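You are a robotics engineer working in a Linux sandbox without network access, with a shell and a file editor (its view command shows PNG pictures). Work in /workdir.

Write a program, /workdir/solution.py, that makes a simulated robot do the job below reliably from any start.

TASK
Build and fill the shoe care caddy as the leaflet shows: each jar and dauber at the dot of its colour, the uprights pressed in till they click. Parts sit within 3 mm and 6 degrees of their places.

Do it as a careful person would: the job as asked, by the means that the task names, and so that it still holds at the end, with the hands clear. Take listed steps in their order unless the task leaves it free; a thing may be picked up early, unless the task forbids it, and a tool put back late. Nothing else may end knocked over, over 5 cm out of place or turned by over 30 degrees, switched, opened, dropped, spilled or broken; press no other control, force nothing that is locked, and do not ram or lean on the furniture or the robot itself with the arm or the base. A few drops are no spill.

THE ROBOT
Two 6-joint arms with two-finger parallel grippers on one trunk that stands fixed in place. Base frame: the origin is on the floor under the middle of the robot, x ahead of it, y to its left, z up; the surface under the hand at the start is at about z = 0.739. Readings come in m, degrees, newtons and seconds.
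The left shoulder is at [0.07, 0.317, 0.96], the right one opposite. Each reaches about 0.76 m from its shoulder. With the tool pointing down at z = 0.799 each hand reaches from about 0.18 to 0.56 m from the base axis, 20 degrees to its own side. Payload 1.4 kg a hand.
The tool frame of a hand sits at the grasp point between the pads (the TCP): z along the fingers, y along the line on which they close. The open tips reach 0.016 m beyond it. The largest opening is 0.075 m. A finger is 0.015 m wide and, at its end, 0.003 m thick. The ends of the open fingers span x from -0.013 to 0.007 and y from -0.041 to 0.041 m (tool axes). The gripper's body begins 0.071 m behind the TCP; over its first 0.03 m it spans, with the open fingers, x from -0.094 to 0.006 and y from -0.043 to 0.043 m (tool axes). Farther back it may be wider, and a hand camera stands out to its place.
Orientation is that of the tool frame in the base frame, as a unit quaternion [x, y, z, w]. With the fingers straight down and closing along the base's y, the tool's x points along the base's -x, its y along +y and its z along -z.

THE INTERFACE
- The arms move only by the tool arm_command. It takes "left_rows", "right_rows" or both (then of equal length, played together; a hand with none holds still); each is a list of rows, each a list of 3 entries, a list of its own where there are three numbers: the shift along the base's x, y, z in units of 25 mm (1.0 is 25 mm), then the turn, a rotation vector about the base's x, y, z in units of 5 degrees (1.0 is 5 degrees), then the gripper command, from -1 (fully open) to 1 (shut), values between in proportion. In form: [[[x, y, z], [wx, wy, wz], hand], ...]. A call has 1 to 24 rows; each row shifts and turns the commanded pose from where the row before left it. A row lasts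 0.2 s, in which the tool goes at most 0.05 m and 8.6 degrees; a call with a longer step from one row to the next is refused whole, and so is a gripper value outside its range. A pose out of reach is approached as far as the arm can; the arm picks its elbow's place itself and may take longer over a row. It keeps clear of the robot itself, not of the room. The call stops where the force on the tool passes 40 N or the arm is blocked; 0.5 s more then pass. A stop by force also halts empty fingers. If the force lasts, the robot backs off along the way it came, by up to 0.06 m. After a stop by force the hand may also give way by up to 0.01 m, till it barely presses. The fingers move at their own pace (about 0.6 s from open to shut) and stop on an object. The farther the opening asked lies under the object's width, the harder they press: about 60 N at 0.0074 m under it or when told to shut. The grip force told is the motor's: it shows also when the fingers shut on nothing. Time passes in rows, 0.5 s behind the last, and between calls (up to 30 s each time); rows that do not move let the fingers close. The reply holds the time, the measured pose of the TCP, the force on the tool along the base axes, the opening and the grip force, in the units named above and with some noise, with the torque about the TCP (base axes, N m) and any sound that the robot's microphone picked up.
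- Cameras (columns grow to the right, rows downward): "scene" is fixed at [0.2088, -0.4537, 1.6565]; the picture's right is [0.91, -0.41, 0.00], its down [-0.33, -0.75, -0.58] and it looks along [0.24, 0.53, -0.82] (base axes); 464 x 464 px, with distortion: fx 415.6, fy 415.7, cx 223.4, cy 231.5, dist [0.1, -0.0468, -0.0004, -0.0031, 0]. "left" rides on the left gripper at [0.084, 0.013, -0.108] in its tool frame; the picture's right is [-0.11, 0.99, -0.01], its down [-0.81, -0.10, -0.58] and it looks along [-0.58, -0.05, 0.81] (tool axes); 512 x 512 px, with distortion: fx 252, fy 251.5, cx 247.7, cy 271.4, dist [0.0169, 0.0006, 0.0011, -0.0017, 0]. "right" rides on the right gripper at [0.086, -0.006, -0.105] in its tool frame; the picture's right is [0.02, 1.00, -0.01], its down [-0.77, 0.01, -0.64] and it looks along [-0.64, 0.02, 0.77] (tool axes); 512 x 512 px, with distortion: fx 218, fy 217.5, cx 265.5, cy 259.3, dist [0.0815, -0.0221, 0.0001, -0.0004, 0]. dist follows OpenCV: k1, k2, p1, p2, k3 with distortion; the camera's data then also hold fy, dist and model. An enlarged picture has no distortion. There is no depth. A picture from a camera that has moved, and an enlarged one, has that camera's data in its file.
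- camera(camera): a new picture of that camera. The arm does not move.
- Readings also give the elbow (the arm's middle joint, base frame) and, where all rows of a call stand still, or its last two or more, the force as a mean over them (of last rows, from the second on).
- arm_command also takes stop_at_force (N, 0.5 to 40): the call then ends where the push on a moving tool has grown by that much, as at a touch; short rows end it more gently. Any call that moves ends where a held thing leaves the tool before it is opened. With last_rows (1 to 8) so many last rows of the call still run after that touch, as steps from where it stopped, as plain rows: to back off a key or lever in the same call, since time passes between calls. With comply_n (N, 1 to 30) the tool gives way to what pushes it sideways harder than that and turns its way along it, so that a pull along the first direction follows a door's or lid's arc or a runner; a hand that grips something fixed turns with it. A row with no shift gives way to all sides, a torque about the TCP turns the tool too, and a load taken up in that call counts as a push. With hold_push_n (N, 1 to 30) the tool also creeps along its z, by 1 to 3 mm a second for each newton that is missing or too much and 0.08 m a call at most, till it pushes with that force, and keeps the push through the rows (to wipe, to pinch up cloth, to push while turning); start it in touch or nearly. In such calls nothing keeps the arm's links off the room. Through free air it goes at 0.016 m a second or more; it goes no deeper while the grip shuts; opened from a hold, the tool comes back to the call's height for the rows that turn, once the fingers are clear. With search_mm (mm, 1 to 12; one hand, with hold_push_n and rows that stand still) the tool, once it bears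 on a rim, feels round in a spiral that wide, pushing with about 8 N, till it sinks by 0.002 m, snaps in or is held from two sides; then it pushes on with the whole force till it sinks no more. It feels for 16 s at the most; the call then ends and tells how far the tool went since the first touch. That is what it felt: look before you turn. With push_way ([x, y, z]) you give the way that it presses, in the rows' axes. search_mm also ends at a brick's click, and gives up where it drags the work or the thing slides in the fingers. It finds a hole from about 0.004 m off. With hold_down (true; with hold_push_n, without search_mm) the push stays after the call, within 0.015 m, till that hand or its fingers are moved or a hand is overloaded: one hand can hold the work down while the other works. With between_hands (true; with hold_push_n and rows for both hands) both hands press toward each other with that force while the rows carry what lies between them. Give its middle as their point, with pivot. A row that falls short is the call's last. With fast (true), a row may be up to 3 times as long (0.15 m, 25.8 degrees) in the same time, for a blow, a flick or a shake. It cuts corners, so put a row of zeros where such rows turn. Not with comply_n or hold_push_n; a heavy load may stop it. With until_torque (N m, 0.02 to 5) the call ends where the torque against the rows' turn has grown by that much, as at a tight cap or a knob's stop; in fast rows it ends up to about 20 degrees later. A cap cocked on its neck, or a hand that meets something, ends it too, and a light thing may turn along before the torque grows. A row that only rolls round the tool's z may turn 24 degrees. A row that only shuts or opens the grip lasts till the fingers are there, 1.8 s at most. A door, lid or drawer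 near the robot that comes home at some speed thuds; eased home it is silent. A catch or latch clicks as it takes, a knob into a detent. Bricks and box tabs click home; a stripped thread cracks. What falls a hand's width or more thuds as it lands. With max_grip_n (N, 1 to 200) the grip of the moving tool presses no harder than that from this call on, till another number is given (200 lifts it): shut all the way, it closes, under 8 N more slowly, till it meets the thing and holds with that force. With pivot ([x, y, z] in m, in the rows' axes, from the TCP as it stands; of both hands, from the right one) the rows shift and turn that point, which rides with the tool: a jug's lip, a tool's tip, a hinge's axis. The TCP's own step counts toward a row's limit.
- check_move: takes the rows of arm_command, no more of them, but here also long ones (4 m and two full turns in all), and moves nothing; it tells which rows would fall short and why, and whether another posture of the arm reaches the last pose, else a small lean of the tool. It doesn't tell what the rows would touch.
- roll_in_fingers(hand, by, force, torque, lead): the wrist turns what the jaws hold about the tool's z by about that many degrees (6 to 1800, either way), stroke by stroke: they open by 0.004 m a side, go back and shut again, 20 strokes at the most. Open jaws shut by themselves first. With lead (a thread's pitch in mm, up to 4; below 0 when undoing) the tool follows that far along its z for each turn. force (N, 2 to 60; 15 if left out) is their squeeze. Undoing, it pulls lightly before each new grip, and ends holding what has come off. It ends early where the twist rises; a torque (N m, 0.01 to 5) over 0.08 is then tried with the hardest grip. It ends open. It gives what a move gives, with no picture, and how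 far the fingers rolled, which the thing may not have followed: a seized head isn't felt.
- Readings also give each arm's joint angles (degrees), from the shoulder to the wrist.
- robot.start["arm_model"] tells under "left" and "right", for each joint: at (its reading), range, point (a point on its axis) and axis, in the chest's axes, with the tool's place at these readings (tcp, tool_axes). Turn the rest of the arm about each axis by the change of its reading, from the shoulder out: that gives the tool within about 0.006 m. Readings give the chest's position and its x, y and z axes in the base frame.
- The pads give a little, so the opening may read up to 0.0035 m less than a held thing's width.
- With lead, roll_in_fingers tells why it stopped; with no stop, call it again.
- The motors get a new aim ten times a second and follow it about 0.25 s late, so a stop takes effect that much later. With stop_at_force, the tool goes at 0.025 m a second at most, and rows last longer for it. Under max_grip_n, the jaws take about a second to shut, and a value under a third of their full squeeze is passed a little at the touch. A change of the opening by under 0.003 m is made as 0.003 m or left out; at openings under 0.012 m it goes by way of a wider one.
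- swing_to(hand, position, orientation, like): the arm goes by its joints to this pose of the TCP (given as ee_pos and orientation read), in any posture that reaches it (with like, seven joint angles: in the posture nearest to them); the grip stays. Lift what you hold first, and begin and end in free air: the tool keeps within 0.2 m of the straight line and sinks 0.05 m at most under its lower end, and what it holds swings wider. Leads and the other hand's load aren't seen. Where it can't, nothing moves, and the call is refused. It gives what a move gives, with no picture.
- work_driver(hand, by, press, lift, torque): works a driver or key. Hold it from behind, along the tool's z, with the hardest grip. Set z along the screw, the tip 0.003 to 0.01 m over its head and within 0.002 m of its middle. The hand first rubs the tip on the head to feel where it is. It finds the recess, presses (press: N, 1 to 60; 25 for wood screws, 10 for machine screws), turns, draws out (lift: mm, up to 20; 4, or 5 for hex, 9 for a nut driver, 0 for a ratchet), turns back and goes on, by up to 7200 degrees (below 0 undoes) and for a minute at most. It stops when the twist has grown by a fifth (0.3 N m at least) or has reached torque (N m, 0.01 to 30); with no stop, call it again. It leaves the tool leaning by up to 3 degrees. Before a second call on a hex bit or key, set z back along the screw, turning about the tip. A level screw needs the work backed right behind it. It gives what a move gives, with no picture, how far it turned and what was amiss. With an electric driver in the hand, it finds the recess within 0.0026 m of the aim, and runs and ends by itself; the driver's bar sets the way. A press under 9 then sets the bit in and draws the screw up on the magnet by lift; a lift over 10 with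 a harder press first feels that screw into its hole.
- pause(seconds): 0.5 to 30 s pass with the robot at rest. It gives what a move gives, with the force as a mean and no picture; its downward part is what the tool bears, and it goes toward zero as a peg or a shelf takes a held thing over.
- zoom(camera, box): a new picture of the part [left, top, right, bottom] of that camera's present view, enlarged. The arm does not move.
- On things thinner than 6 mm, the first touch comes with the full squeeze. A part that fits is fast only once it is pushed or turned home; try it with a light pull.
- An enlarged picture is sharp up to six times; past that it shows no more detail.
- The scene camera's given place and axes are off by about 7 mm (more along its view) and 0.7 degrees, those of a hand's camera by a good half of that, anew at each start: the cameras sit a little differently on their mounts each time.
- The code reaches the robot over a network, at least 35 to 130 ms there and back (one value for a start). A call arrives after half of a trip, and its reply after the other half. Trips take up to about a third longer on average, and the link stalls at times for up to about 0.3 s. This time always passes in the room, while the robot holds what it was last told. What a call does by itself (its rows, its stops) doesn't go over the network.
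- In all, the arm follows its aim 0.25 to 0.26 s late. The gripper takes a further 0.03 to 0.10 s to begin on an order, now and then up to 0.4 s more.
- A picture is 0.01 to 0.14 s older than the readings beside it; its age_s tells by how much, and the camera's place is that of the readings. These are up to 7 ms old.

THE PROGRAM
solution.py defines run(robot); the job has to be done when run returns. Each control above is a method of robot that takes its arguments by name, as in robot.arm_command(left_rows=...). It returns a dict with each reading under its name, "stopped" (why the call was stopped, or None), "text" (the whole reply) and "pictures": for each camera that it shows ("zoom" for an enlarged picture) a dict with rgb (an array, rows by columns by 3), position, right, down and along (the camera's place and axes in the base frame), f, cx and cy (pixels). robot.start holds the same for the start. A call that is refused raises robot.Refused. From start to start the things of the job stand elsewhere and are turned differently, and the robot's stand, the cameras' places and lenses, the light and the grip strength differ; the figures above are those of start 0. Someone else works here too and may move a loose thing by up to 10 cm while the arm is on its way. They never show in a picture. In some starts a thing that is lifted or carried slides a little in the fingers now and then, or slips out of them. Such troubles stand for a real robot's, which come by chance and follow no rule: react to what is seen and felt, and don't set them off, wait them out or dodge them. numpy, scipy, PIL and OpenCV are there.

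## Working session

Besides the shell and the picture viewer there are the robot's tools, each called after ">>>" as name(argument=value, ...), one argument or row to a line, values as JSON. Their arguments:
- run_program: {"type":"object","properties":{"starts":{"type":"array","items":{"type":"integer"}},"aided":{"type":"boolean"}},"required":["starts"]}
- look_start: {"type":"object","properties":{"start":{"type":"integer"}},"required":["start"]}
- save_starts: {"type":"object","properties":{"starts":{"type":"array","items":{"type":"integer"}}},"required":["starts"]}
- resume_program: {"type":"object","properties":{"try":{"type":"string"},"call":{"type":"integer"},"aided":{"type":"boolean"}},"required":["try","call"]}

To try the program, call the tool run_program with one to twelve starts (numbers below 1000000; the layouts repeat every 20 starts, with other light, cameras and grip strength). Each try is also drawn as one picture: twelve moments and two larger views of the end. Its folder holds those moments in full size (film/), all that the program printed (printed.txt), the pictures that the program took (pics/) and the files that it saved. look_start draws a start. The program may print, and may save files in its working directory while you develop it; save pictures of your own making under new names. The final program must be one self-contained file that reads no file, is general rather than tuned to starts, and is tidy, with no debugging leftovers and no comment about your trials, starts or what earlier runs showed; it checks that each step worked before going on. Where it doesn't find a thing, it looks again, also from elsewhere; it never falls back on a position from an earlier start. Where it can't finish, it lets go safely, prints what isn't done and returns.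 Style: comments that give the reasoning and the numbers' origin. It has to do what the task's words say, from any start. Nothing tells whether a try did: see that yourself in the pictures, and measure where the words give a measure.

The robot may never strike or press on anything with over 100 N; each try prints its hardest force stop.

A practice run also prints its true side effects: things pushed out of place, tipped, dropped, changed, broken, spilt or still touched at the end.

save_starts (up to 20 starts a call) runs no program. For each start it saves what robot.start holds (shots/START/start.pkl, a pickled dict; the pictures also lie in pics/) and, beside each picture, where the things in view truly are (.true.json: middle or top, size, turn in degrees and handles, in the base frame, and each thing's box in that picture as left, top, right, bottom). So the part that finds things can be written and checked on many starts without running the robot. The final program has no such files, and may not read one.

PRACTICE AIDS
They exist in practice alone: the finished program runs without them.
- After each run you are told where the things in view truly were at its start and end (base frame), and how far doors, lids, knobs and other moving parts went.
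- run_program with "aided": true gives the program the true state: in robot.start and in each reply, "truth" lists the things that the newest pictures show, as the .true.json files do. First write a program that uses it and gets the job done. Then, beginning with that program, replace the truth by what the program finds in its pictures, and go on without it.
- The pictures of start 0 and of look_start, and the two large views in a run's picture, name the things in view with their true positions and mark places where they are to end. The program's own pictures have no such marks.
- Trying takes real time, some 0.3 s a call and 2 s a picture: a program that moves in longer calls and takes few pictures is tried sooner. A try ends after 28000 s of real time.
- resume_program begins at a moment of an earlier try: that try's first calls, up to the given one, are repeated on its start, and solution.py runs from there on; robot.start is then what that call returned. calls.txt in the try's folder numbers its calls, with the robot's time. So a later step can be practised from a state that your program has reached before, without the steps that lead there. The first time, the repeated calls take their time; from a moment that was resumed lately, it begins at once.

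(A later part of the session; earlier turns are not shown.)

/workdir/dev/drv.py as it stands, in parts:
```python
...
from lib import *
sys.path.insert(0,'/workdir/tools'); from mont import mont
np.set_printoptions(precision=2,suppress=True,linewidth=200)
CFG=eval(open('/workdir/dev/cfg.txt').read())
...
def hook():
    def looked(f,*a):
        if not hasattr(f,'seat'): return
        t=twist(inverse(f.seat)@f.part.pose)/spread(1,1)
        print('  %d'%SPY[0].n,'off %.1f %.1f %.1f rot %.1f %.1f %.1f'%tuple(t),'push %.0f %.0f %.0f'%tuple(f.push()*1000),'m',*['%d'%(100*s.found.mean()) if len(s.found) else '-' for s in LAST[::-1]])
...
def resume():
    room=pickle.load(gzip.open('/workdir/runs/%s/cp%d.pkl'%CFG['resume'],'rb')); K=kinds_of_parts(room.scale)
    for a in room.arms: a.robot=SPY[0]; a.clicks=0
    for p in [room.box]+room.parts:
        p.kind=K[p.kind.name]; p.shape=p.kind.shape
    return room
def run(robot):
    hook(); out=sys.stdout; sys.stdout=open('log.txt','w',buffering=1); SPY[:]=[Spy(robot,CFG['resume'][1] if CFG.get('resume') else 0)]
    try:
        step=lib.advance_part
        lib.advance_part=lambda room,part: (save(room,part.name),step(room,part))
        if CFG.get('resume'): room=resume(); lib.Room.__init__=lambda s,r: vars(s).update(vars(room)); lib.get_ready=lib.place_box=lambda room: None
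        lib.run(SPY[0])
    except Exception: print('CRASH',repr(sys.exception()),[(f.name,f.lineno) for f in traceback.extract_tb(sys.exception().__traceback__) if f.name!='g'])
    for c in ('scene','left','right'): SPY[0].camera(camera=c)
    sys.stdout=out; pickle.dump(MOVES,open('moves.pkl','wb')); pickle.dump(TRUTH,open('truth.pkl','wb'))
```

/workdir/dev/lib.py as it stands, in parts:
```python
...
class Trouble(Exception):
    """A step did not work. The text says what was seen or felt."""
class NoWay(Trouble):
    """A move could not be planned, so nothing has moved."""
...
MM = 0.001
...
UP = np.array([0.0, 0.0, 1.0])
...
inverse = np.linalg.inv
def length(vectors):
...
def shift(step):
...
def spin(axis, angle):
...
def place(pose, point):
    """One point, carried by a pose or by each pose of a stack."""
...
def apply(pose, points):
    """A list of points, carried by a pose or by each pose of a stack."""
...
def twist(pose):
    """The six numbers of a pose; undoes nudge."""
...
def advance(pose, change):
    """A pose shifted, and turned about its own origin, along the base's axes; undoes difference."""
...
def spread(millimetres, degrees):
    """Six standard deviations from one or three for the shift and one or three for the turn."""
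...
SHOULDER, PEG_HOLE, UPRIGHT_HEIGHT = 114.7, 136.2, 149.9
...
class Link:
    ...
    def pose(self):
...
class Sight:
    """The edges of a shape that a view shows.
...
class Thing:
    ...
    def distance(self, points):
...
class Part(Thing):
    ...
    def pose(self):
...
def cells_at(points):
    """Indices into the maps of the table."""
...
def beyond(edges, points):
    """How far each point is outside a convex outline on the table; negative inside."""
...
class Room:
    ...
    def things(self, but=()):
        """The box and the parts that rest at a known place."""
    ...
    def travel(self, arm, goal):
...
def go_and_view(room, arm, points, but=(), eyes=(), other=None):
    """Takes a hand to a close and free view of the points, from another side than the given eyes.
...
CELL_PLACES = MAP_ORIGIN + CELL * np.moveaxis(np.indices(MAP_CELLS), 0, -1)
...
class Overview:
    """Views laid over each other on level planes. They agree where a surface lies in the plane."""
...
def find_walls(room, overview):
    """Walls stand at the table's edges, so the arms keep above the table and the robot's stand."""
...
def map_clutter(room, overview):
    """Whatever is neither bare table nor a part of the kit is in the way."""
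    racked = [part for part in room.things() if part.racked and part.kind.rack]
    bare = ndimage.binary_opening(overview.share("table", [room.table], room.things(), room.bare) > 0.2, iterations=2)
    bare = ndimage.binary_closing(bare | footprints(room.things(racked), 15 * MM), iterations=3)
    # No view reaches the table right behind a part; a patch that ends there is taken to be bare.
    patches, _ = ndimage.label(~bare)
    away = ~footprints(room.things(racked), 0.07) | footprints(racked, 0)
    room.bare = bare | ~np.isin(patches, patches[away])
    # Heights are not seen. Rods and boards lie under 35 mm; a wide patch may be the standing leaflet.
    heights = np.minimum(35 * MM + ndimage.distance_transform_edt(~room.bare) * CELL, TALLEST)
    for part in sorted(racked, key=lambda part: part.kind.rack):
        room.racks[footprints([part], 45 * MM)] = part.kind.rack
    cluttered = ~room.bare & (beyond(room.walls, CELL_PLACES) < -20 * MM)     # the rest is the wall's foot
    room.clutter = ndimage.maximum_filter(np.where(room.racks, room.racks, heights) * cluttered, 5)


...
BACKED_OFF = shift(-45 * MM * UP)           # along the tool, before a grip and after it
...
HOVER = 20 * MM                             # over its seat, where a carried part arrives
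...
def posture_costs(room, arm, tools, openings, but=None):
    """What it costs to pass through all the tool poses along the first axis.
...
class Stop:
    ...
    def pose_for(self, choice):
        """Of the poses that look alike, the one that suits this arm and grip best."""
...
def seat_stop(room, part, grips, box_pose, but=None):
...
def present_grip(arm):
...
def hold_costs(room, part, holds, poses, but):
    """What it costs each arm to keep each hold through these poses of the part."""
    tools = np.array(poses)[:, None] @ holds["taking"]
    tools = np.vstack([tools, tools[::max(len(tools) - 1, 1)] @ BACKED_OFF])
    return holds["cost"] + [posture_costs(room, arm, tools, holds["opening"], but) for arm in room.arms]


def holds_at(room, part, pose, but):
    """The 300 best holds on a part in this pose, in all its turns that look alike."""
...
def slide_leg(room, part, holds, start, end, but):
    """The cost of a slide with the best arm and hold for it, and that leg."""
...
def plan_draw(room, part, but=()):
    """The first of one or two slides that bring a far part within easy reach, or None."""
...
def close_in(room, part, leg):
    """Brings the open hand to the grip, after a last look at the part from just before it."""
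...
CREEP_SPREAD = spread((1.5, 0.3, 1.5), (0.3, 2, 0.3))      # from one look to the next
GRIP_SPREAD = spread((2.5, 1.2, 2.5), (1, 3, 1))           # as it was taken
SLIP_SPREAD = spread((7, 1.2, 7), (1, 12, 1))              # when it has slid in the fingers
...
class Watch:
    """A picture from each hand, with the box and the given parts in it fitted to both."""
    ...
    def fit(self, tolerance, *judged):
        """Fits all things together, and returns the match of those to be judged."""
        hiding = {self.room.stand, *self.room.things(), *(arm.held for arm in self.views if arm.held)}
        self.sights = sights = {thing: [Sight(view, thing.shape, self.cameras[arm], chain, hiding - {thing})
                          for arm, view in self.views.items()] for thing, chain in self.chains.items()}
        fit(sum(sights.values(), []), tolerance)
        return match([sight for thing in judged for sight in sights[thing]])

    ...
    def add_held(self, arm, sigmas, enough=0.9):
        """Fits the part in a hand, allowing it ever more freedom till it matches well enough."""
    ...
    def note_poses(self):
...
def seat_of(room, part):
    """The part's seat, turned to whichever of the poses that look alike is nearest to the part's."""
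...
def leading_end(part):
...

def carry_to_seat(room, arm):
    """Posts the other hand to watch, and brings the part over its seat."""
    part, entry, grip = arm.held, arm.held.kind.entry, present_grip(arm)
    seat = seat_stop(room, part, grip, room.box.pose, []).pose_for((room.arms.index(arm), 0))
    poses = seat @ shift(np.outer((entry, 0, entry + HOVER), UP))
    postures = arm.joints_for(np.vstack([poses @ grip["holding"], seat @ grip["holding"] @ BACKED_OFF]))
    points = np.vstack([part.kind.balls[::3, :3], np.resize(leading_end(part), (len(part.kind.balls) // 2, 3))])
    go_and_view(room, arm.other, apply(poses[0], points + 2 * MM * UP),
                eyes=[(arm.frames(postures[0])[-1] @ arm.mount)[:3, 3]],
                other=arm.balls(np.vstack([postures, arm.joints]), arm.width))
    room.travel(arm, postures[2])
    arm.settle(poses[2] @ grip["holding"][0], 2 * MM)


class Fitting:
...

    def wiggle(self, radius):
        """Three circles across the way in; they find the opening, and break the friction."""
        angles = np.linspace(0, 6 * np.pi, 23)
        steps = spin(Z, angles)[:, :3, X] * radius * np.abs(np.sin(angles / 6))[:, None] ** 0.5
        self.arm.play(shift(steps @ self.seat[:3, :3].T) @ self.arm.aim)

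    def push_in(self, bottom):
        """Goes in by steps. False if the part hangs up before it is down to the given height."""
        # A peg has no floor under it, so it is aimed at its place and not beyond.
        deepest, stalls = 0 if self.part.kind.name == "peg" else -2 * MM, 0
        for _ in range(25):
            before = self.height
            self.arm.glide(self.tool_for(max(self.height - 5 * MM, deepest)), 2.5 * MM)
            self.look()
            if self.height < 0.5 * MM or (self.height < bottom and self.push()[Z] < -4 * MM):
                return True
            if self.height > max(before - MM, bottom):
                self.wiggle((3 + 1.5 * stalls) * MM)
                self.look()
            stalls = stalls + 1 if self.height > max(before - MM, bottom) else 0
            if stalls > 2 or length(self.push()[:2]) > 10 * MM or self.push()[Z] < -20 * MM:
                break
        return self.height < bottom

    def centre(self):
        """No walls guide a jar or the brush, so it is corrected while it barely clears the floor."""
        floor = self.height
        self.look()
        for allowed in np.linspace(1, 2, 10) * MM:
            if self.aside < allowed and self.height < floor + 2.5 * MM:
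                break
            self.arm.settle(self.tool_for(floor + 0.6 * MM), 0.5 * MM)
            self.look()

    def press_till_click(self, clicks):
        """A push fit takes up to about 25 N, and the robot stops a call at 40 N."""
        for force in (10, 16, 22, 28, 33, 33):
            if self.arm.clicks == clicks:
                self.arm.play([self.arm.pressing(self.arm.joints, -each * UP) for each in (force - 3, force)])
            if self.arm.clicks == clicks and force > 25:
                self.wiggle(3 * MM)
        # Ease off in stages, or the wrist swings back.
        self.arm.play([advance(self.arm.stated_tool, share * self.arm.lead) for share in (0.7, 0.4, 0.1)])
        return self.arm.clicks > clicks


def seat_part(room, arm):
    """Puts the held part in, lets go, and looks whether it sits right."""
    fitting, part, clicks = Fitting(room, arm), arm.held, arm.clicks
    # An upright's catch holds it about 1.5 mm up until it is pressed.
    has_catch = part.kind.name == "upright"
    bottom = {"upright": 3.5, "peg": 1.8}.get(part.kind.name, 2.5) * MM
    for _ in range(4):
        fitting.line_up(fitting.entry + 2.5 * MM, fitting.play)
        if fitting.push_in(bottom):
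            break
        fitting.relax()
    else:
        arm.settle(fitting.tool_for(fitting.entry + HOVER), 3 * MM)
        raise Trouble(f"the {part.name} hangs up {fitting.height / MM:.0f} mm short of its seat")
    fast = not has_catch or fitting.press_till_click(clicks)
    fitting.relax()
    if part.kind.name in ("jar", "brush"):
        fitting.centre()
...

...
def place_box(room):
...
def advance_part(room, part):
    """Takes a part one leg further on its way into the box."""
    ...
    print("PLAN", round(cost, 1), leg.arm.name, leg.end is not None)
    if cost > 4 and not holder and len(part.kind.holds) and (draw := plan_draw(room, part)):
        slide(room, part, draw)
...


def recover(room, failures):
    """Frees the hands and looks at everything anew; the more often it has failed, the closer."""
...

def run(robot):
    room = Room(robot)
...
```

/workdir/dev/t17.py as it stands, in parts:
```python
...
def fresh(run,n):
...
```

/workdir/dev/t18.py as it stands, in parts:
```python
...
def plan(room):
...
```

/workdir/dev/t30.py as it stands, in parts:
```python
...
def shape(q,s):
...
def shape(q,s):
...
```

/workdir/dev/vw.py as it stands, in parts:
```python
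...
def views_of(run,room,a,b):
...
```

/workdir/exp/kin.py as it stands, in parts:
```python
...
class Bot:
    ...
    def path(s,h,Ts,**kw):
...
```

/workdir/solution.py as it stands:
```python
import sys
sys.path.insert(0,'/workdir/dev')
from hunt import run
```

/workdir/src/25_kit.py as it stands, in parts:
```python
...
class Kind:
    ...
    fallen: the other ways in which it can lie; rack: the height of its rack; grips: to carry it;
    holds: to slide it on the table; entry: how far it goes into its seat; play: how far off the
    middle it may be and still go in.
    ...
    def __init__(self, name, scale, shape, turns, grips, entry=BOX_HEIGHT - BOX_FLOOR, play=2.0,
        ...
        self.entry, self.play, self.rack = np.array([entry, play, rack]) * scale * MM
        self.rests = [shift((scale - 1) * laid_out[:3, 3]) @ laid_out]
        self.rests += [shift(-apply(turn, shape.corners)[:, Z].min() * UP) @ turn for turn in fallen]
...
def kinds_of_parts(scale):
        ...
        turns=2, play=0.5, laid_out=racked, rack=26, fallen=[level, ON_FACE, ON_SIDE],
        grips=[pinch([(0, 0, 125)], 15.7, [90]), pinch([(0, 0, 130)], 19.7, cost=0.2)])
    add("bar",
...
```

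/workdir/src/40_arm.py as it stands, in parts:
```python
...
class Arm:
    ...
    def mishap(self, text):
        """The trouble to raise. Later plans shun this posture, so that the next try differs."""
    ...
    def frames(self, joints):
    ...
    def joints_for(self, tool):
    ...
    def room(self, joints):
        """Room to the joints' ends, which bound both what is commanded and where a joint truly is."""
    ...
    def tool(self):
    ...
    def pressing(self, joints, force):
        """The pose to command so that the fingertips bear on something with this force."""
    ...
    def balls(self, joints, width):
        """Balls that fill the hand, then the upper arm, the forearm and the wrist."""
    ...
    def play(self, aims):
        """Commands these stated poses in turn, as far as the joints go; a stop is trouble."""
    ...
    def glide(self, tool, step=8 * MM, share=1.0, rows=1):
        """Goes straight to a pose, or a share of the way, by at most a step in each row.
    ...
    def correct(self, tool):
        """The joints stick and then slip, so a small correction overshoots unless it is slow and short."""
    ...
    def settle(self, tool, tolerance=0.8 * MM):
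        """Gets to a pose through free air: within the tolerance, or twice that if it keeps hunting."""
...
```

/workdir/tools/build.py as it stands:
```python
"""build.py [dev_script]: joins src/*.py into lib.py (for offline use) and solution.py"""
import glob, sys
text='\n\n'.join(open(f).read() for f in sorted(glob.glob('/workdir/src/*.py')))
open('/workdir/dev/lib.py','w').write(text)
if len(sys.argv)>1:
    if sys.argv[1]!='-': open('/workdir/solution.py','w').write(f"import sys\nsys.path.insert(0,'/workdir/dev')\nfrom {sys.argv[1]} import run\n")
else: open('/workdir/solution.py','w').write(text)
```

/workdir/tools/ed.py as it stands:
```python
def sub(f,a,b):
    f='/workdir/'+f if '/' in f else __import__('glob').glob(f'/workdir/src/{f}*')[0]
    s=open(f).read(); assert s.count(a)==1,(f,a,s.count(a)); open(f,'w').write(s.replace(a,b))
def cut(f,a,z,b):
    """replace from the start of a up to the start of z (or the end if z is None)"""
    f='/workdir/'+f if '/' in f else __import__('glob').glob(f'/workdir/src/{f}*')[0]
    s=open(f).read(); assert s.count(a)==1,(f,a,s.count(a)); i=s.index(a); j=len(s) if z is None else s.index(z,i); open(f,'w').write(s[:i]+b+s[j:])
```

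```bash
cd /workdir/dev && cat > t35.py <<'E'
from t32 import *
run='025_start12'; room=fresh(run,197); V=[v for v in views_of(run,room,0,197) if v.wide]
ov=Overview(room,V); find_walls(room,ov); map_clutter(room,ov)
p=[p for p in room.parts if p.name=='red jar'][0]; arm=room.arms[0]; grips=p.kind.holds
tools=((p.pose@p.kind.turns)[:,None]@grips['taking']).reshape(-1,4,4); op=np.tile(grips['opening'],24); cost=np.tile(grips['cost'],24)
J=arm.joints_for(tools); ok=arm.room(J)>2*DEG; J=J[ok]; B=arm.balls(J,op[ok]); tools=tools[ok]; cost=cost[ok]
wall=(-beyond(room.walls,B)-B[...,3]); cl=room.clutter[cells_at(B)]; cl=cl*((B[...,3]>.008)|(cl>.07)); ab=B[...,2]-room.table-cl-B[...,3]
th=np.array([t.distance(B[...,:3].reshape(-1,3)).reshape(B.shape[:2])-B[...,3] for t in room.things([p])])
G=np.c_[wall.min(1),th.min((0,2)),ab.min(1)]*1000
for i in np.argsort(-G[:,:2].min(1))[:6]: print(G[i],wall[i].argmin()-HAND_COUNT,th[:,i].min(0).argmin()-HAND_COUNT,room.things([p])[th[:,i].min(1).argmin()].name,ab[i].argmin()-HAND_COUNT,cl[i,ab[i].argmin()],(J[i]/DEG).round(),cost[i])
cv2.imwrite('/workdir/tmp/a.png',cv2.resize(plan(room)[:300,100:500],None,fx=2,fy=2))
E
python t35.py
```

```text
[ 5.31  3.36 -4.96] -79 8 upright 0 0.19 [-20.  84. -55.   1.   2.  26.] 10.125
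[ 8.17  3.13 -6.56] -79 8 upright 0 0.19 [-21.  85. -59.   3.   9.   9.] 9.375
[ 4.47  3.13 -6.56] -79 8 upright 0 0.19 [-21.  85. -59.   3.   9.   9.] 7.375
[ 2.24  3.36 -4.96] -79 8 upright 0 0.19 [-20.  84. -55.   1.   2.  26.] 8.125
[ 5.13  2.2  -6.31] -79 8 upright 0 0.19 [-20.  85. -58.   3.   2.  26.] 5.410714285714286
[ 2.06  2.2  -6.31] -79 8 upright 0 0.19 [-20.  85. -58.   3.   2.  26.] 3.4107142857142856
```

View /workdir/tmp/a.png

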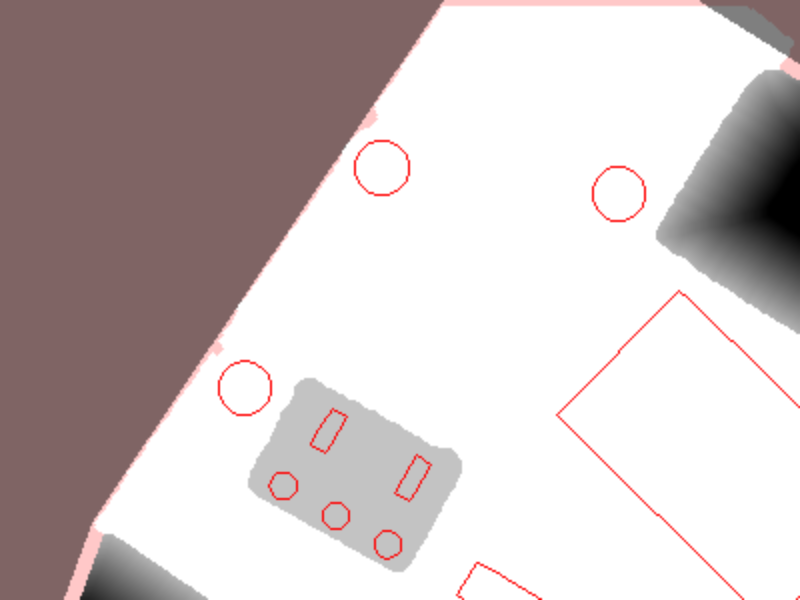

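```bash
cd /workdir && cat > tmp/e8.py <<'E'
import sys; sys.path.insert(0,'/workdir/tools')
from ed import *
sub('60','''(beyond(room.walls, CELL_PLACES) < -20 * MM)     # the rest is the wall's foot''','''(beyond(room.table_edges, CELL_PLACES) < -15 * MM)''')
cut('75','def carry_to_seat','    def wiggle','''def seat_for_grip(room, arm):
    """The seat of the held part, turned as suits the way it is held."""
    choice = room.arms.index(arm), 0
    stop = seat_stop(room, arm.held, present_grip(arm), room.box.pose, [])
    return stop.pose_for(choice)


def carry_to_seat(room, arm):
    """Posts the other hand to watch, and brings the part over its seat."""
    part, grip, seat = arm.held, inverse(arm.held.in_hand), seat_for_grip(room, arm)
    # What has to be watched is how a part enters its guides, or, if it has none, how it comes to rest.
    poses = seat @ shift(np.outer((part.kind.entry * part.kind.guided, 0, part.kind.entry + HOVER), UP))
    postures = arm.joints_for(np.array([*poses @ grip, seat @ grip @ BACKED_OFF]))
    points = part.kind.balls[::3, :3]
    if part.kind.guided:
        points = np.vstack([points, np.resize(leading_end(part), (len(part.kind.balls) // 2, 3))])
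    go_and_view(room, arm.other, apply(poses[0], points + 2 * MM * UP),
                eyes=[(arm.frames(postures[0])[-1] @ arm.mount)[:3, 3]],
                other=arm.balls(np.vstack([postures, arm.joints]), arm.width))
    room.travel(arm, postures[2])
    arm.settle(poses[2] @ grip, 2 * MM)


class Fitting:
    """A held part on its way into its seat. Heights count from the seat, along the way in."""

    def __init__(self, room, arm):
        self.room, self.arm, self.part = room, arm, arm.held
        self.entry, self.play = self.part.kind.entry, self.part.kind.play
        self.free_lead = arm.lead
        self.edges = 1.0
        self.look(GRIP_SPREAD)

    def look(self, sigma=CREEP_SPREAD):
        room, arm, part = self.room, self.arm, self.part
        part.pose = arm.tool @ part.in_hand
        watch = Watch(room, part.corners, part.mates)
        self.edges = watch.add_held(arm, [sigma, SLIP_SPREAD], self.edges - 0.08)
        watch.note_poses()
        # The mates have play in their own seats, and the part has to follow their tops.
        strays = [place(mate.pose - seat_of(room, mate), mate.shape.size * UP) for mate in part.mates]
        seat = shift(np.mean(strays or [0 * UP], 0)) @ seat_of(room, part)
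        # The seat is counted from the part as it was seen, so that the arm's remaining error drops out.
        self.seat = arm.tool @ part.in_hand @ inverse(part.pose) @ seat

    def offsets(self):
        """Of the part's leading end from where it belongs: as last seen, plus what the arm did since."""
        end = leading_end(self.part)
        return apply(inverse(self.seat) @ self.arm.tool @ self.part.in_hand, end) - end

    @property
    def height(self):
        return self.offsets()[:, Z].mean()

    @property
    def aside(self):
        return length(self.offsets()[:, :2]).max()

    def tool_for(self, height):
        return self.seat @ shift(height * UP) @ inverse(self.part.in_hand)

    def push(self):
        """The lead that contact has built up, in the seat's axes; 10 mm are 3 to 7 N."""
        return (self.arm.lead - self.free_lead)[:3] @ self.seat[:3, :3]

    def relax(self):
        self.arm.play([advance(self.arm.stated_tool, self.free_lead)])

    def line_up(self, height):
        """Brings the part square over its opening. Fine moves hunt, so a few are as good as many."""
        arm = self.arm
        if arm.room(arm.joints_for(np.array([self.tool_for(0), self.tool_for(height)]))).min() < 0:
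            raise Trouble(f"the wrist cannot turn the {self.part.name} square as it sits in the hand")
        arm.settle(self.tool_for(height + 3 * MM), 1.2 * MM)
        self.look()
        for _ in range(3):
            if self.aside > self.play:
                arm.settle(self.tool_for(height), 0.6 * MM)
                self.look()
        self.free_lead = arm.lead
        if self.aside > self.play + 3 * MM:
            raise arm.mishap(f"the {self.part.name} does not line up with its seat")

''')
cut('75','    def centre(self)','    def press_till_click','''    def lower(self):
        """No walls guide a jar or the brush, so it is centred while it barely clears the floor."""
        for height, rounds in ((9 * MM, 1), (1.5 * MM, 4)):
            for allowed in np.linspace(0.8, 1.6, rounds) * MM:
                for _ in range(6):
                    # Once it bears on something, more corrections would only drag the box along.
                    if length(self.push()) > 12 * MM:
                        height = self.height + 1.5 * MM
                        self.relax()
                    if self.aside > allowed or abs(self.height - height) > 1.5 * MM:
                        self.arm.correct(self.tool_for(height))
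                self.look()
                if self.aside < allowed + 0.3 * MM and self.height < height + 2 * MM:
                    break
        return self.height < 7 * MM

''')
cut('75','''        fitting.line_up(fitting.entry''','''        fitting.relax()
    else:''','''        fitting.line_up(fitting.entry + 2.5 * MM)
        if fitting.push_in(bottom) if part.kind.guided else fitting.lower():
            break
''')
sub('75','''    fitting.relax()
    if part.kind.name in ("jar", "brush"):
        fitting.centre()
''','''    if part.kind.guided:
        fitting.relax()
''')
sub('25','''        self.rests = [shift(''','''        self.guided = play < 2
        self.rests = [shift(''')
sub('dev/drv.py',"t=twist(inverse(f.seat)@f.part.pose)/spread(1,1)","t=twist(inverse(f.seat)@f.arm.tool@f.part.in_hand)/spread(1,1)")
sub('dev/drv.py',"        lib.run(SPY[0])","""        if CFG.get('only'):
            b=lib.build
            def build(room):
                for p in room.parts: p.done=not any(k in p.name for k in CFG['only'])
                b(room)
            lib.build=build
        lib.run(SPY[0])""")
sub('dev/drv.py',"a.robot=SPY[0]; a.clicks=0","a.robot=SPY[0]")
E
python tmp/e8.py; python tools/build.py drv; cd dev; python t32.py | tail -4
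```

```text
red jar to wall 0.04239482800606059
red jar left wall,things,clutter [8.17 2.04 6.9 ] lean 62 [-21.  85. -59.   3.   9.   9.]
red jar left wall,things,clutter [4.47 2.04 6.9 ] lean 62 [-21.  85. -59.   3.   9.   9.]
inf ('left', np.float64(3.4107142857142856), array([-0.07, -0.13])) 18.048726797103882
```

```bash
cd /workdir && cat > tmp/e9.py <<'E'
import sys; sys.path.insert(0,'/workdir/tools')
from ed import *
sub('25','''pinch([(0, 0, 130)], 19.7, cost=0.2)])''','''pinch([(0, 0, 130)], 19.7, cost=0.2)],
        holds=[bear_on([(0, 0, UPRIGHT_HEIGHT)])])''')
sub('25','holds: to slide it on the table;','holds: to slide it on the table or to press it down;')
sub('65','''    return holds["cost"] + [posture_costs(room, arm, tools, holds["opening"], but) for arm in room.arms]''',
'''    return holds["cost"] + [posture_costs(room, arm, tools, holds["opening"], but) + (np.inf if arm.held else 0)
                            for arm in room.arms]''')
sub('80','''    if cost > 4 and not holder and len(part.kind.holds) and (draw := plan_draw(room, part)):''','''    if cost > 4 and not (holder or part.kind.rack or part.box) and (draw := plan_draw(room, part)):''')
cut('75','    def wiggle(self','    def push_in','')
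cut('75','    def press_till_click','def seat_part','\n')
sub('75','class Fitting:','''def wiggle(arm, frame, radius):
    """Three circles about the frame's z axis; they find an opening, and break the friction in it."""
    angles = np.linspace(0, 6 * np.pi, 23)
    steps = spin(Z, angles)[:, :3, X] * radius * np.abs(np.sin(angles / 6))[:, None] ** 0.5
    arm.play(shift(steps @ frame[:3, :3].T) @ arm.aim)


def press_till_click(arm, clicks):
    """A push fit takes up to about 25 N, and the robot stops a call at 40 N."""
    for force in (10, 16, 22, 28, 33, 33):
        if arm.clicks == clicks:
            arm.play([arm.pressing(arm.joints, -each * UP) for each in (force - 3, force)])
        if arm.clicks == clicks and force > 25 and arm.held:
            wiggle(arm, np.eye(4), 3 * MM)
    # Ease off in stages, or the wrist swings back.
    arm.play([advance(arm.stated_tool, share * arm.lead) for share in (0.7, 0.4, 0.1)])
    return arm.clicks > clicks


def press_home(room, upright):
    """Presses an upright that stands in its seat with the shut fingertips."""
    but = [upright]
    cost, leg = slide_leg(room, upright, holds_at(room, upright, upright.pose, but), upright.pose, upright.pose, but)
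    if np.isinf(cost):
        raise NoWay("no hand reaches the upright to press it")
    close_in(room, upright, leg)
    leg.arm.settle(shift(2 * MM * UP) @ upright.pose @ leg.grip["taking"], 1.2 * MM)
    press_till_click(leg.arm, leg.arm.clicks)
    leg.arm.glide(leg.arm.tool @ BACKED_OFF)


class Fitting:''')
sub('75','self.wiggle((3 + 1.5 * stalls) * MM)','wiggle(self.arm, self.seat, (3 + 1.5 * stalls) * MM)')
sub('75','fitting.press_till_click(clicks)','press_till_click(arm, clicks)')
cut('80','def build(room)','def run(robot)','''def secure_uprights(room):
    """A pop tells that an upright was pulled out of its catch. It does not tell which, so all are pressed."""
    for part in room.parts:
        if part.kind.name == "upright" and part.done:
            press_home(room, part)
    for arm in room.arms:
        del arm.sounds["pop"]


def build(room):
    """Takes the leaflet's steps in their order. Gives up when one of them has failed eight times."""
    failures, legs = collections.Counter(), collections.Counter()
    troubled = box_placed = False
    while True:
        part = next((part for part in room.parts if not part.done), None)
        try:
            if troubled:
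                recover(room, failures[part])
                troubled = False
            elif not box_placed:
                box_placed = True
                place_box(room)
            elif room.arms[0].sounds["pop"]:
                secure_uprights(room)
            elif part:
                legs[part] += 1
                advance_part(room, part)
            else:
                return
        except Trouble as trouble:
            print(f"Trouble: {trouble}.")
            failures[part] += 1
            troubled = True
        if failures[part] == 8 or legs[part] == 20:
            return


''')
sub('75','self.sights = sights = {thing: [Sight(view, thing.shape, self.cameras[arm], chain, hiding - {thing})','sights = {thing: [Sight(view, thing.shape, self.cameras[arm], chain, hiding - {thing})')
E
python tmp/e9.py; python tools/build.py drv; cat dev/cfg.txt
```

```text
dict()
```

>>> run_program(
  starts=[12,3,9,14],
  aided=true,
)

```text
start 12: the program ran to its end; ended at 1913 s after 967 calls; force stops 0; side effects: none; picture: runs/027_start12/film.png
truly, at the start (base frame, m): caddy box middle [0.457, -0.274, 0.755], turned -134.0 degrees; long divider middle [0.259, -0.445, 0.756], turned -127.0 degrees; short divider middle [0.186, -0.4, 0.756], turned 143.0 degrees; short divider middle [0.22, -0.426, 0.756], turned 143.0 degrees; shine brush middle [0.197, -0.588, 0.76], turned -17.0 degrees; handle bar middle [0.256, -0.149, 0.745], turned 59.0 degrees; black cream jar middle [0.527, 0.206, 0.76], turned 47.0 degrees; black cream dauber middle [0.426, 0.167, 0.794], turned 1.0 degrees; brown cream jar middle [0.724, -0.167, 0.76], turned 73.0 degrees; brown cream dauber middle [0.397, 0.115, 0.794], turned 99.0 degrees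; red cream jar middle [0.749, 0.071, 0.76], turned -175.0 degrees; red cream dauber middle [0.368, 0.063, 0.794], turned 132.0 degrees; peg middle [0.37, -0.471, 0.748], turned -119.0 degrees; peg middle [0.345, -0.515, 0.748], turned -119.0 degrees; upright middle [0.482, 0.123, 0.822], turned -121.0 degrees; upright middle [0.435, 0.039, 0.822], turned 61.0 degrees
truly, at the end (base frame, m): caddy box middle [0.401, -0.201, 0.755], turned -130.0 degrees; long divider middle [0.395, -0.196, 0.76], turned 50.0 degrees; short divider middle [0.394, -0.147, 0.76], turned -130.0 degrees; short divider middle [0.347, -0.203, 0.76], turned -130.0 degrees; shine brush middle [0.422, -0.218, 0.769], turned 50.0 degrees; handle bar middle [0.256, -0.149, 0.745], turned 59.0 degrees; black cream jar middle [0.414, -0.118, 0.769], turned 7.0 degrees; black cream dauber middle [0.426, 0.167, 0.794], turned 1.0 degrees; brown cream jar middle [0.367, -0.173, 0.769], turned 152.0 degrees; brown cream dauber middle [0.397, 0.115, 0.794], turned 99.0 degrees; red cream jar middle [0.749, 0.071, 0.76], turned -175.0 degrees; red cream dauber middle [0.368, 0.063, 0.794], turned 132.0 degrees; peg middle [0.37, -0.471, 0.748], turned -119.0 degrees; peg middle [0.345, -0.515, 0.748], turned -119.0 degrees; upright middle [0.482, 0.123, 0.822], turned -121.0 degrees; upright middle [0.435, 0.039, 0.822], turned 61.0 degrees

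start 3: the program ran to its end; ended at 1547 s after 964 calls; force stops 0; side effects: caddy dauber brown is still touched; picture: runs/027_start3/film.png
truly, at the start (base frame, m): caddy box middle [0.417, -0.036, 0.755], turned -97.0 degrees; long divider middle [0.507, -0.284, 0.756], turned -93.0 degrees; short divider middle [0.431, -0.274, 0.756], turned 177.0 degrees; short divider middle [0.469, -0.276, 0.756], turned 177.0 degrees; shine brush middle [0.53, -0.473, 0.759], turned -5.0 degrees; handle bar middle [0.659, -0.019, 0.745], turned 126.0 degrees; black cream jar middle [0.382, 0.341, 0.759], turned 37.0 degrees; black cream dauber middle [0.419, 0.237, 0.789], turned 57.0 degrees; brown cream jar middle [0.561, 0.359, 0.759], turned 168.0 degrees; brown cream dauber middle [0.374, 0.208, 0.789], turned -3.0 degrees; red cream jar middle [0.801, 0.28, 0.759], turned 137.0 degrees; red cream dauber middle [0.464, 0.265, 0.789], turned 14.0 degrees; peg middle [0.628, -0.297, 0.749], turned -90.0 degrees; peg middle [0.628, -0.348, 0.749], turned -90.0 degrees; upright middle [0.489, 0.207, 0.814], turned 32.0 degrees; upright middle [0.416, 0.161, 0.814], turned 32.0 degrees
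truly, at the end (base frame, m): caddy box middle [0.412, -0.033, 0.755], turned -94.0 degrees; long divider middle [0.404, -0.032, 0.758], turned -94.0 degrees; short divider middle [0.379, 0.002, 0.758], turned -94.0 degrees; short divider middle [0.374, -0.062, 0.758], turned -95.0 degrees; shine brush middle [0.436, -0.034, 0.767], turned 86.0 degrees; handle bar middle [0.659, -0.019, 0.745], turned 126.0 degrees; black cream jar middle [0.378, 0.034, 0.767], turned -27.0 degrees; black cream dauber middle [0.483, 0.026, 0.792], turned -31.0 degrees; brown cream jar middle [0.373, -0.029, 0.767], turned 28.0 degrees; brown cream dauber middle [0.269, 0.264, 1.001], turned -91.0 degrees; red cream jar middle [0.368, -0.094, 0.767], turned 84.0 degrees; red cream dauber middle [0.44, 0.27, 0.789], turned 27.0 degrees; peg middle [0.628, -0.297, 0.749], turned -90.0 degrees; peg middle [0.628, -0.348, 0.749], turned -90.0 degrees; upright middle [0.478, 0.215, 0.814], turned 39.0 degrees; upright middle [0.41, 0.161, 0.814], turned 39.0 degrees

start 9: the program ran to its end; ended at 1613 s after 1112 calls; force stops 0; side effects: none; picture: runs/027_start9/film.png
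truly, at the start (base frame, m): caddy box middle [0.448, -0.066, 0.753], turned 64.0 degrees; long divider middle [0.391, -0.319, 0.749], turned -80.0 degrees; short divider middle [0.291, -0.336, 0.754], turned -170.0 degrees; short divider middle [0.331, -0.329, 0.754], turned -170.0 degrees; shine brush middle [0.409, -0.479, 0.757], turned 0.0 degrees; handle bar middle [0.638, -0.042, 0.742], turned -112.0 degrees; black cream jar middle [0.732, 0.191, 0.757], turned -19.0 degrees; black cream dauber middle [0.467, 0.155, 0.789], turned 165.0 degrees; brown cream jar middle [0.546, 0.349, 0.757], turned 71.0 degrees; brown cream dauber middle [0.497, 0.203, 0.789], turned -105.0 degrees; red cream jar middle [0.368, 0.306, 0.757], turned 70.0 degrees; red cream dauber middle [0.527, 0.25, 0.789], turned 151.0 degrees; peg middle [0.539, -0.35, 0.747], turned -137.0 degrees; peg middle [0.502, -0.386, 0.747], turned -137.0 degrees; upright middle [0.577, 0.206, 0.816], turned 58.0 degrees; upright middle [0.528, 0.129, 0.816], turned 58.0 degrees
truly, at the end (base frame, m): caddy box middle [0.348, -0.009, 0.753], turned 42.0 degrees; long divider middle [0.354, -0.014, 0.757], turned 42.0 degrees; short divider middle [0.348, -0.059, 0.757], turned 42.0 degrees; short divider middle [0.399, -0.014, 0.757], turned 41.0 degrees; shine brush middle [0.331, 0.01, 0.765], turned 42.0 degrees; handle bar middle [0.354, -0.014, 0.868], turned -138.0 degrees; black cream jar middle [0.325, -0.086, 0.765], turned -67.0 degrees; black cream dauber middle [0.25, -0.003, 0.792], turned -50.0 degrees; brown cream jar middle [0.377, -0.04, 0.765], turned 98.0 degrees; brown cream dauber middle [0.301, 0.042, 0.792], turned 133.0 degrees; red cream jar middle [0.428, 0.007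, 0.765], turned 53.0 degrees; red cream dauber middle [0.353, 0.088, 0.792], turned 103.0 degrees; peg middle [0.267, -0.103, 0.881], turned 42.0 degrees; peg middle [0.448, 0.064, 0.881], turned 42.0 degrees; upright middle [0.262, -0.097, 0.819], turned 43.0 degrees; upright middle [0.445, 0.068, 0.819], turned 43.0 degrees

start 14: the program ran to its end; ended at 2192 s after 1302 calls; force stops 0; side effects: none; picture: runs/027_start14/film.png
truly, at the start (base frame, m): caddy box middle [0.513, -0.052, 0.753], turned -107.0 degrees; long divider middle [0.492, -0.324, 0.754], turned -93.0 degrees; short divider middle [0.413, -0.33, 0.754], turned 177.0 degrees; short divider middle [0.453, -0.331, 0.754], turned 177.0 degrees; shine brush middle [0.521, -0.492, 0.758], turned 1.0 degrees; handle bar middle [0.65, -0.059, 0.743], turned -99.0 degrees; black cream jar middle [0.416, 0.352, 0.758], turned -168.0 degrees; black cream dauber middle [0.421, 0.19, 0.789], turned -112.0 degrees; brown cream jar middle [0.698, 0.314, 0.758], turned -107.0 degrees; brown cream dauber middle [0.471, 0.286, 0.789], turned -28.0 degrees; red cream jar middle [0.549, 0.352, 0.758], turned 140.0 degrees; red cream dauber middle [0.446, 0.238, 0.789], turned -110.0 degrees; peg middle [0.606, -0.288, 0.748], turned -120.0 degrees; peg middle [0.579, -0.334, 0.748], turned -120.0 degrees; upright middle [0.523, 0.247, 0.814], turned 62.0 degrees; upright middle [0.482, 0.168, 0.814], turned 62.0 degrees
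truly, at the end (base frame, m): caddy box middle [0.369, -0.037, 0.753], turned 29.0 degrees; long divider middle [0.373, -0.043, 0.757], turned 29.0 degrees; short divider middle [0.415, -0.052, 0.757], turned 29.0 degrees; short divider middle [0.358, -0.084, 0.757], turned 29.0 degrees; shine brush middle [0.357, -0.015, 0.765], turned 29.0 degrees; handle bar middle [0.646, -0.058, 0.743], turned -99.0 degrees; black cream jar middle [0.33, -0.105, 0.766], turned 86.0 degrees; black cream dauber middle [0.278, -0.01, 0.792], turned 51.0 degrees; brown cream jar middle [0.389, -0.071, 0.766], turned -104.0 degrees; brown cream dauber middle [0.337, 0.023, 0.792], turned -75.0 degrees; red cream jar middle [0.447, -0.041, 0.766], turned 51.0 degrees; red cream dauber middle [0.395, 0.055, 0.792], turned 143.0 degrees; peg middle [0.606, -0.288, 0.748], turned -120.0 degrees; peg middle [0.579, -0.334, 0.748], turned -120.0 degrees; upright middle [0.268, -0.101, 0.817], turned 29.0 degrees; upright middle [0.477, 0.014, 0.817], turned 29.0 degrees
```

```bash
cd /workdir && N=1500 tools/L 027 2>&1 | head -200
```

```text
027_start12 ...............{BOX 166 15.0 [11.8 12.]} .|223di R0.8 (SEATED 0.86 [ 0.5 1.8 0.1 2.6 -0.-0.] True) |297di R7.5via .|485ja Linf .|593ja Linf {noway red jar to its place.} ...|640ja Linf {noway red jar to its place.} ...|689ja Linf {noway red jar to its place.} ..|741ja Linf {noway red jar to its place.} ...|796ja Linf {noway red jar to its place.} ...|852ja Linf {noway red jar to its place.} ..|904ja Linf {noway red jar to its place.} ...|963ja Linf {noway red jar to its place.} {Not done: red jar, black dauber, brown dauber, red dauber, uprig}
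lo1.3 br0.9 sh1.2 sh1.0 ja1.3 ja0.7
027_start14 ...............{BOX 576 19.3 [10.7 10.7]} .|470ja L5.5 .|534ja Linf .|894ba R7.0 (LAST LOOK 0.53 [-2.1 5.2.1 0.3 -0.2 -0.3]) {bar is not where it was.} |929ba R6.9 (LAST LOOK 0.53 [-0.4 3.1 2.6 0.2 -0.2 -0.5]) {bar is not where it was.} .|975ba R7.0 {Trouble: something holds the right hand back.} ..|1047ba R5.7 {Trouble: something holds the right hand back.} |1106ba R5.8 {Trouble: something holds the right hand back.} .|1165ba R5.6 {Trouble: something holds the right hand back.} ...|1232ba R5.5 {Trouble: something holds the right hand back.} .|1295ba R6.6 (LAST LOOK 0.35 [ 1.6 0.3 0.7 0.3 -0.1 -0.2]) {bar is not where it was.} {Not done: bar, peg, peg.}
lo1.0 br0.6 sh1.3 up0.9 sh1.4 up0.4 ja0.8 da0.9 ja1.7 da1.5 ja1.0 da1.2
027_start3 ...............{BOX 332 12.3 [9.6 9.6]} |554ja Linf {!! 575 row 3 (left hand): the held thing left the tool; the comm} {left arm was stopped: row 3 (left hand): the held thing left the} (reja38) .....|752da L1.6 {wrist cannot turn the brown dauber square as it sits in the hand} .|867da L1.2 {wrist cannot turn the brown dauber square as it sits in the hand} |895da Linf {noway brown dauber to its place.} {Trouble: there is no place to lay the brown dauber.} |917da Linf {noway brown dauber to its place.} |939da Linf {noway brown dauber to its place.} {Trouble: there is no place to lay the brown dauber.} |960da Linf {noway brown dauber to its place.} {Not done: brown dauber, red dauber, upright, upright, bar, peg, }
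lo0.8 br0.7 sh0.7 sh1.0 ja1.0 da1.8 ja1.3 ja1.0
027_start9 ...............{BOX 246 20.3 [ 9.9 10.1]} .|214di R0.9 (SEATED 0.82 [0.5 1.7 0.4 2.4 0.0.] True) |272di R1.1 (LAST LOOK 0.72 [-1.8 -0.8 -1.3 -0.3 1.4 0.6]) |321di R1.1 (LAST LOOK 0.77 [-1.9 0.4 -0.7 0.-0.3 0.8]) |416ja L8.0via {!! 433 row 9 (left hand): the held thing left the tool; the comm} {left arm was stopped: row 9 (left hand): the held thing left the} ....|482ja L5.5 |773up L1.4 (SEATED 0.83 [-0.-1.5 0.6 -0.6 -0.1 -0.1] True) |890ba R5.6 .|1046pe R2.5 (SEATED 0.94 [ 0.2 1.3 -1.7 0.9 -1.0.] True) {The caddy is built and filled.}
lo1.2 br0.6 ba1.2 sh1.2 up0.8 pe1.1 sh0.3 up0.6 pe2.4 ja0.8 da1.1 ja1.2 da1.1 ja1.6 da0.9
```

```bash
cd /workdir; wc -l src/*.py; ls; ls runs 2>/dev/null | tail -20
```

```text
    21 src/00_head.py
    80 src/10_geometry.py
   129 src/20_shapes.py
   175 src/25_kit.py
   219 src/30_vision.py
   288 src/40_arm.py
   190 src/50_room.py
   221 src/55_calibrate.py
   338 src/60_find.py
   235 src/65_plan.py
   103 src/70_handle.py
   272 src/75_seat.py
   148 src/80_job.py
  2419 total
dev
exp
pics
runs
shots
solution.py
src
start0
tmp
tools
021_start2
021_start3
021_start4
022_start3
023_start0
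024_start4
024_start5
024_start6
024_start7
025_start10
025_start11
025_start12
025_start13
025_start8
025_start9
026_start9
027_start12
027_start14
027_start3
027_start9
```

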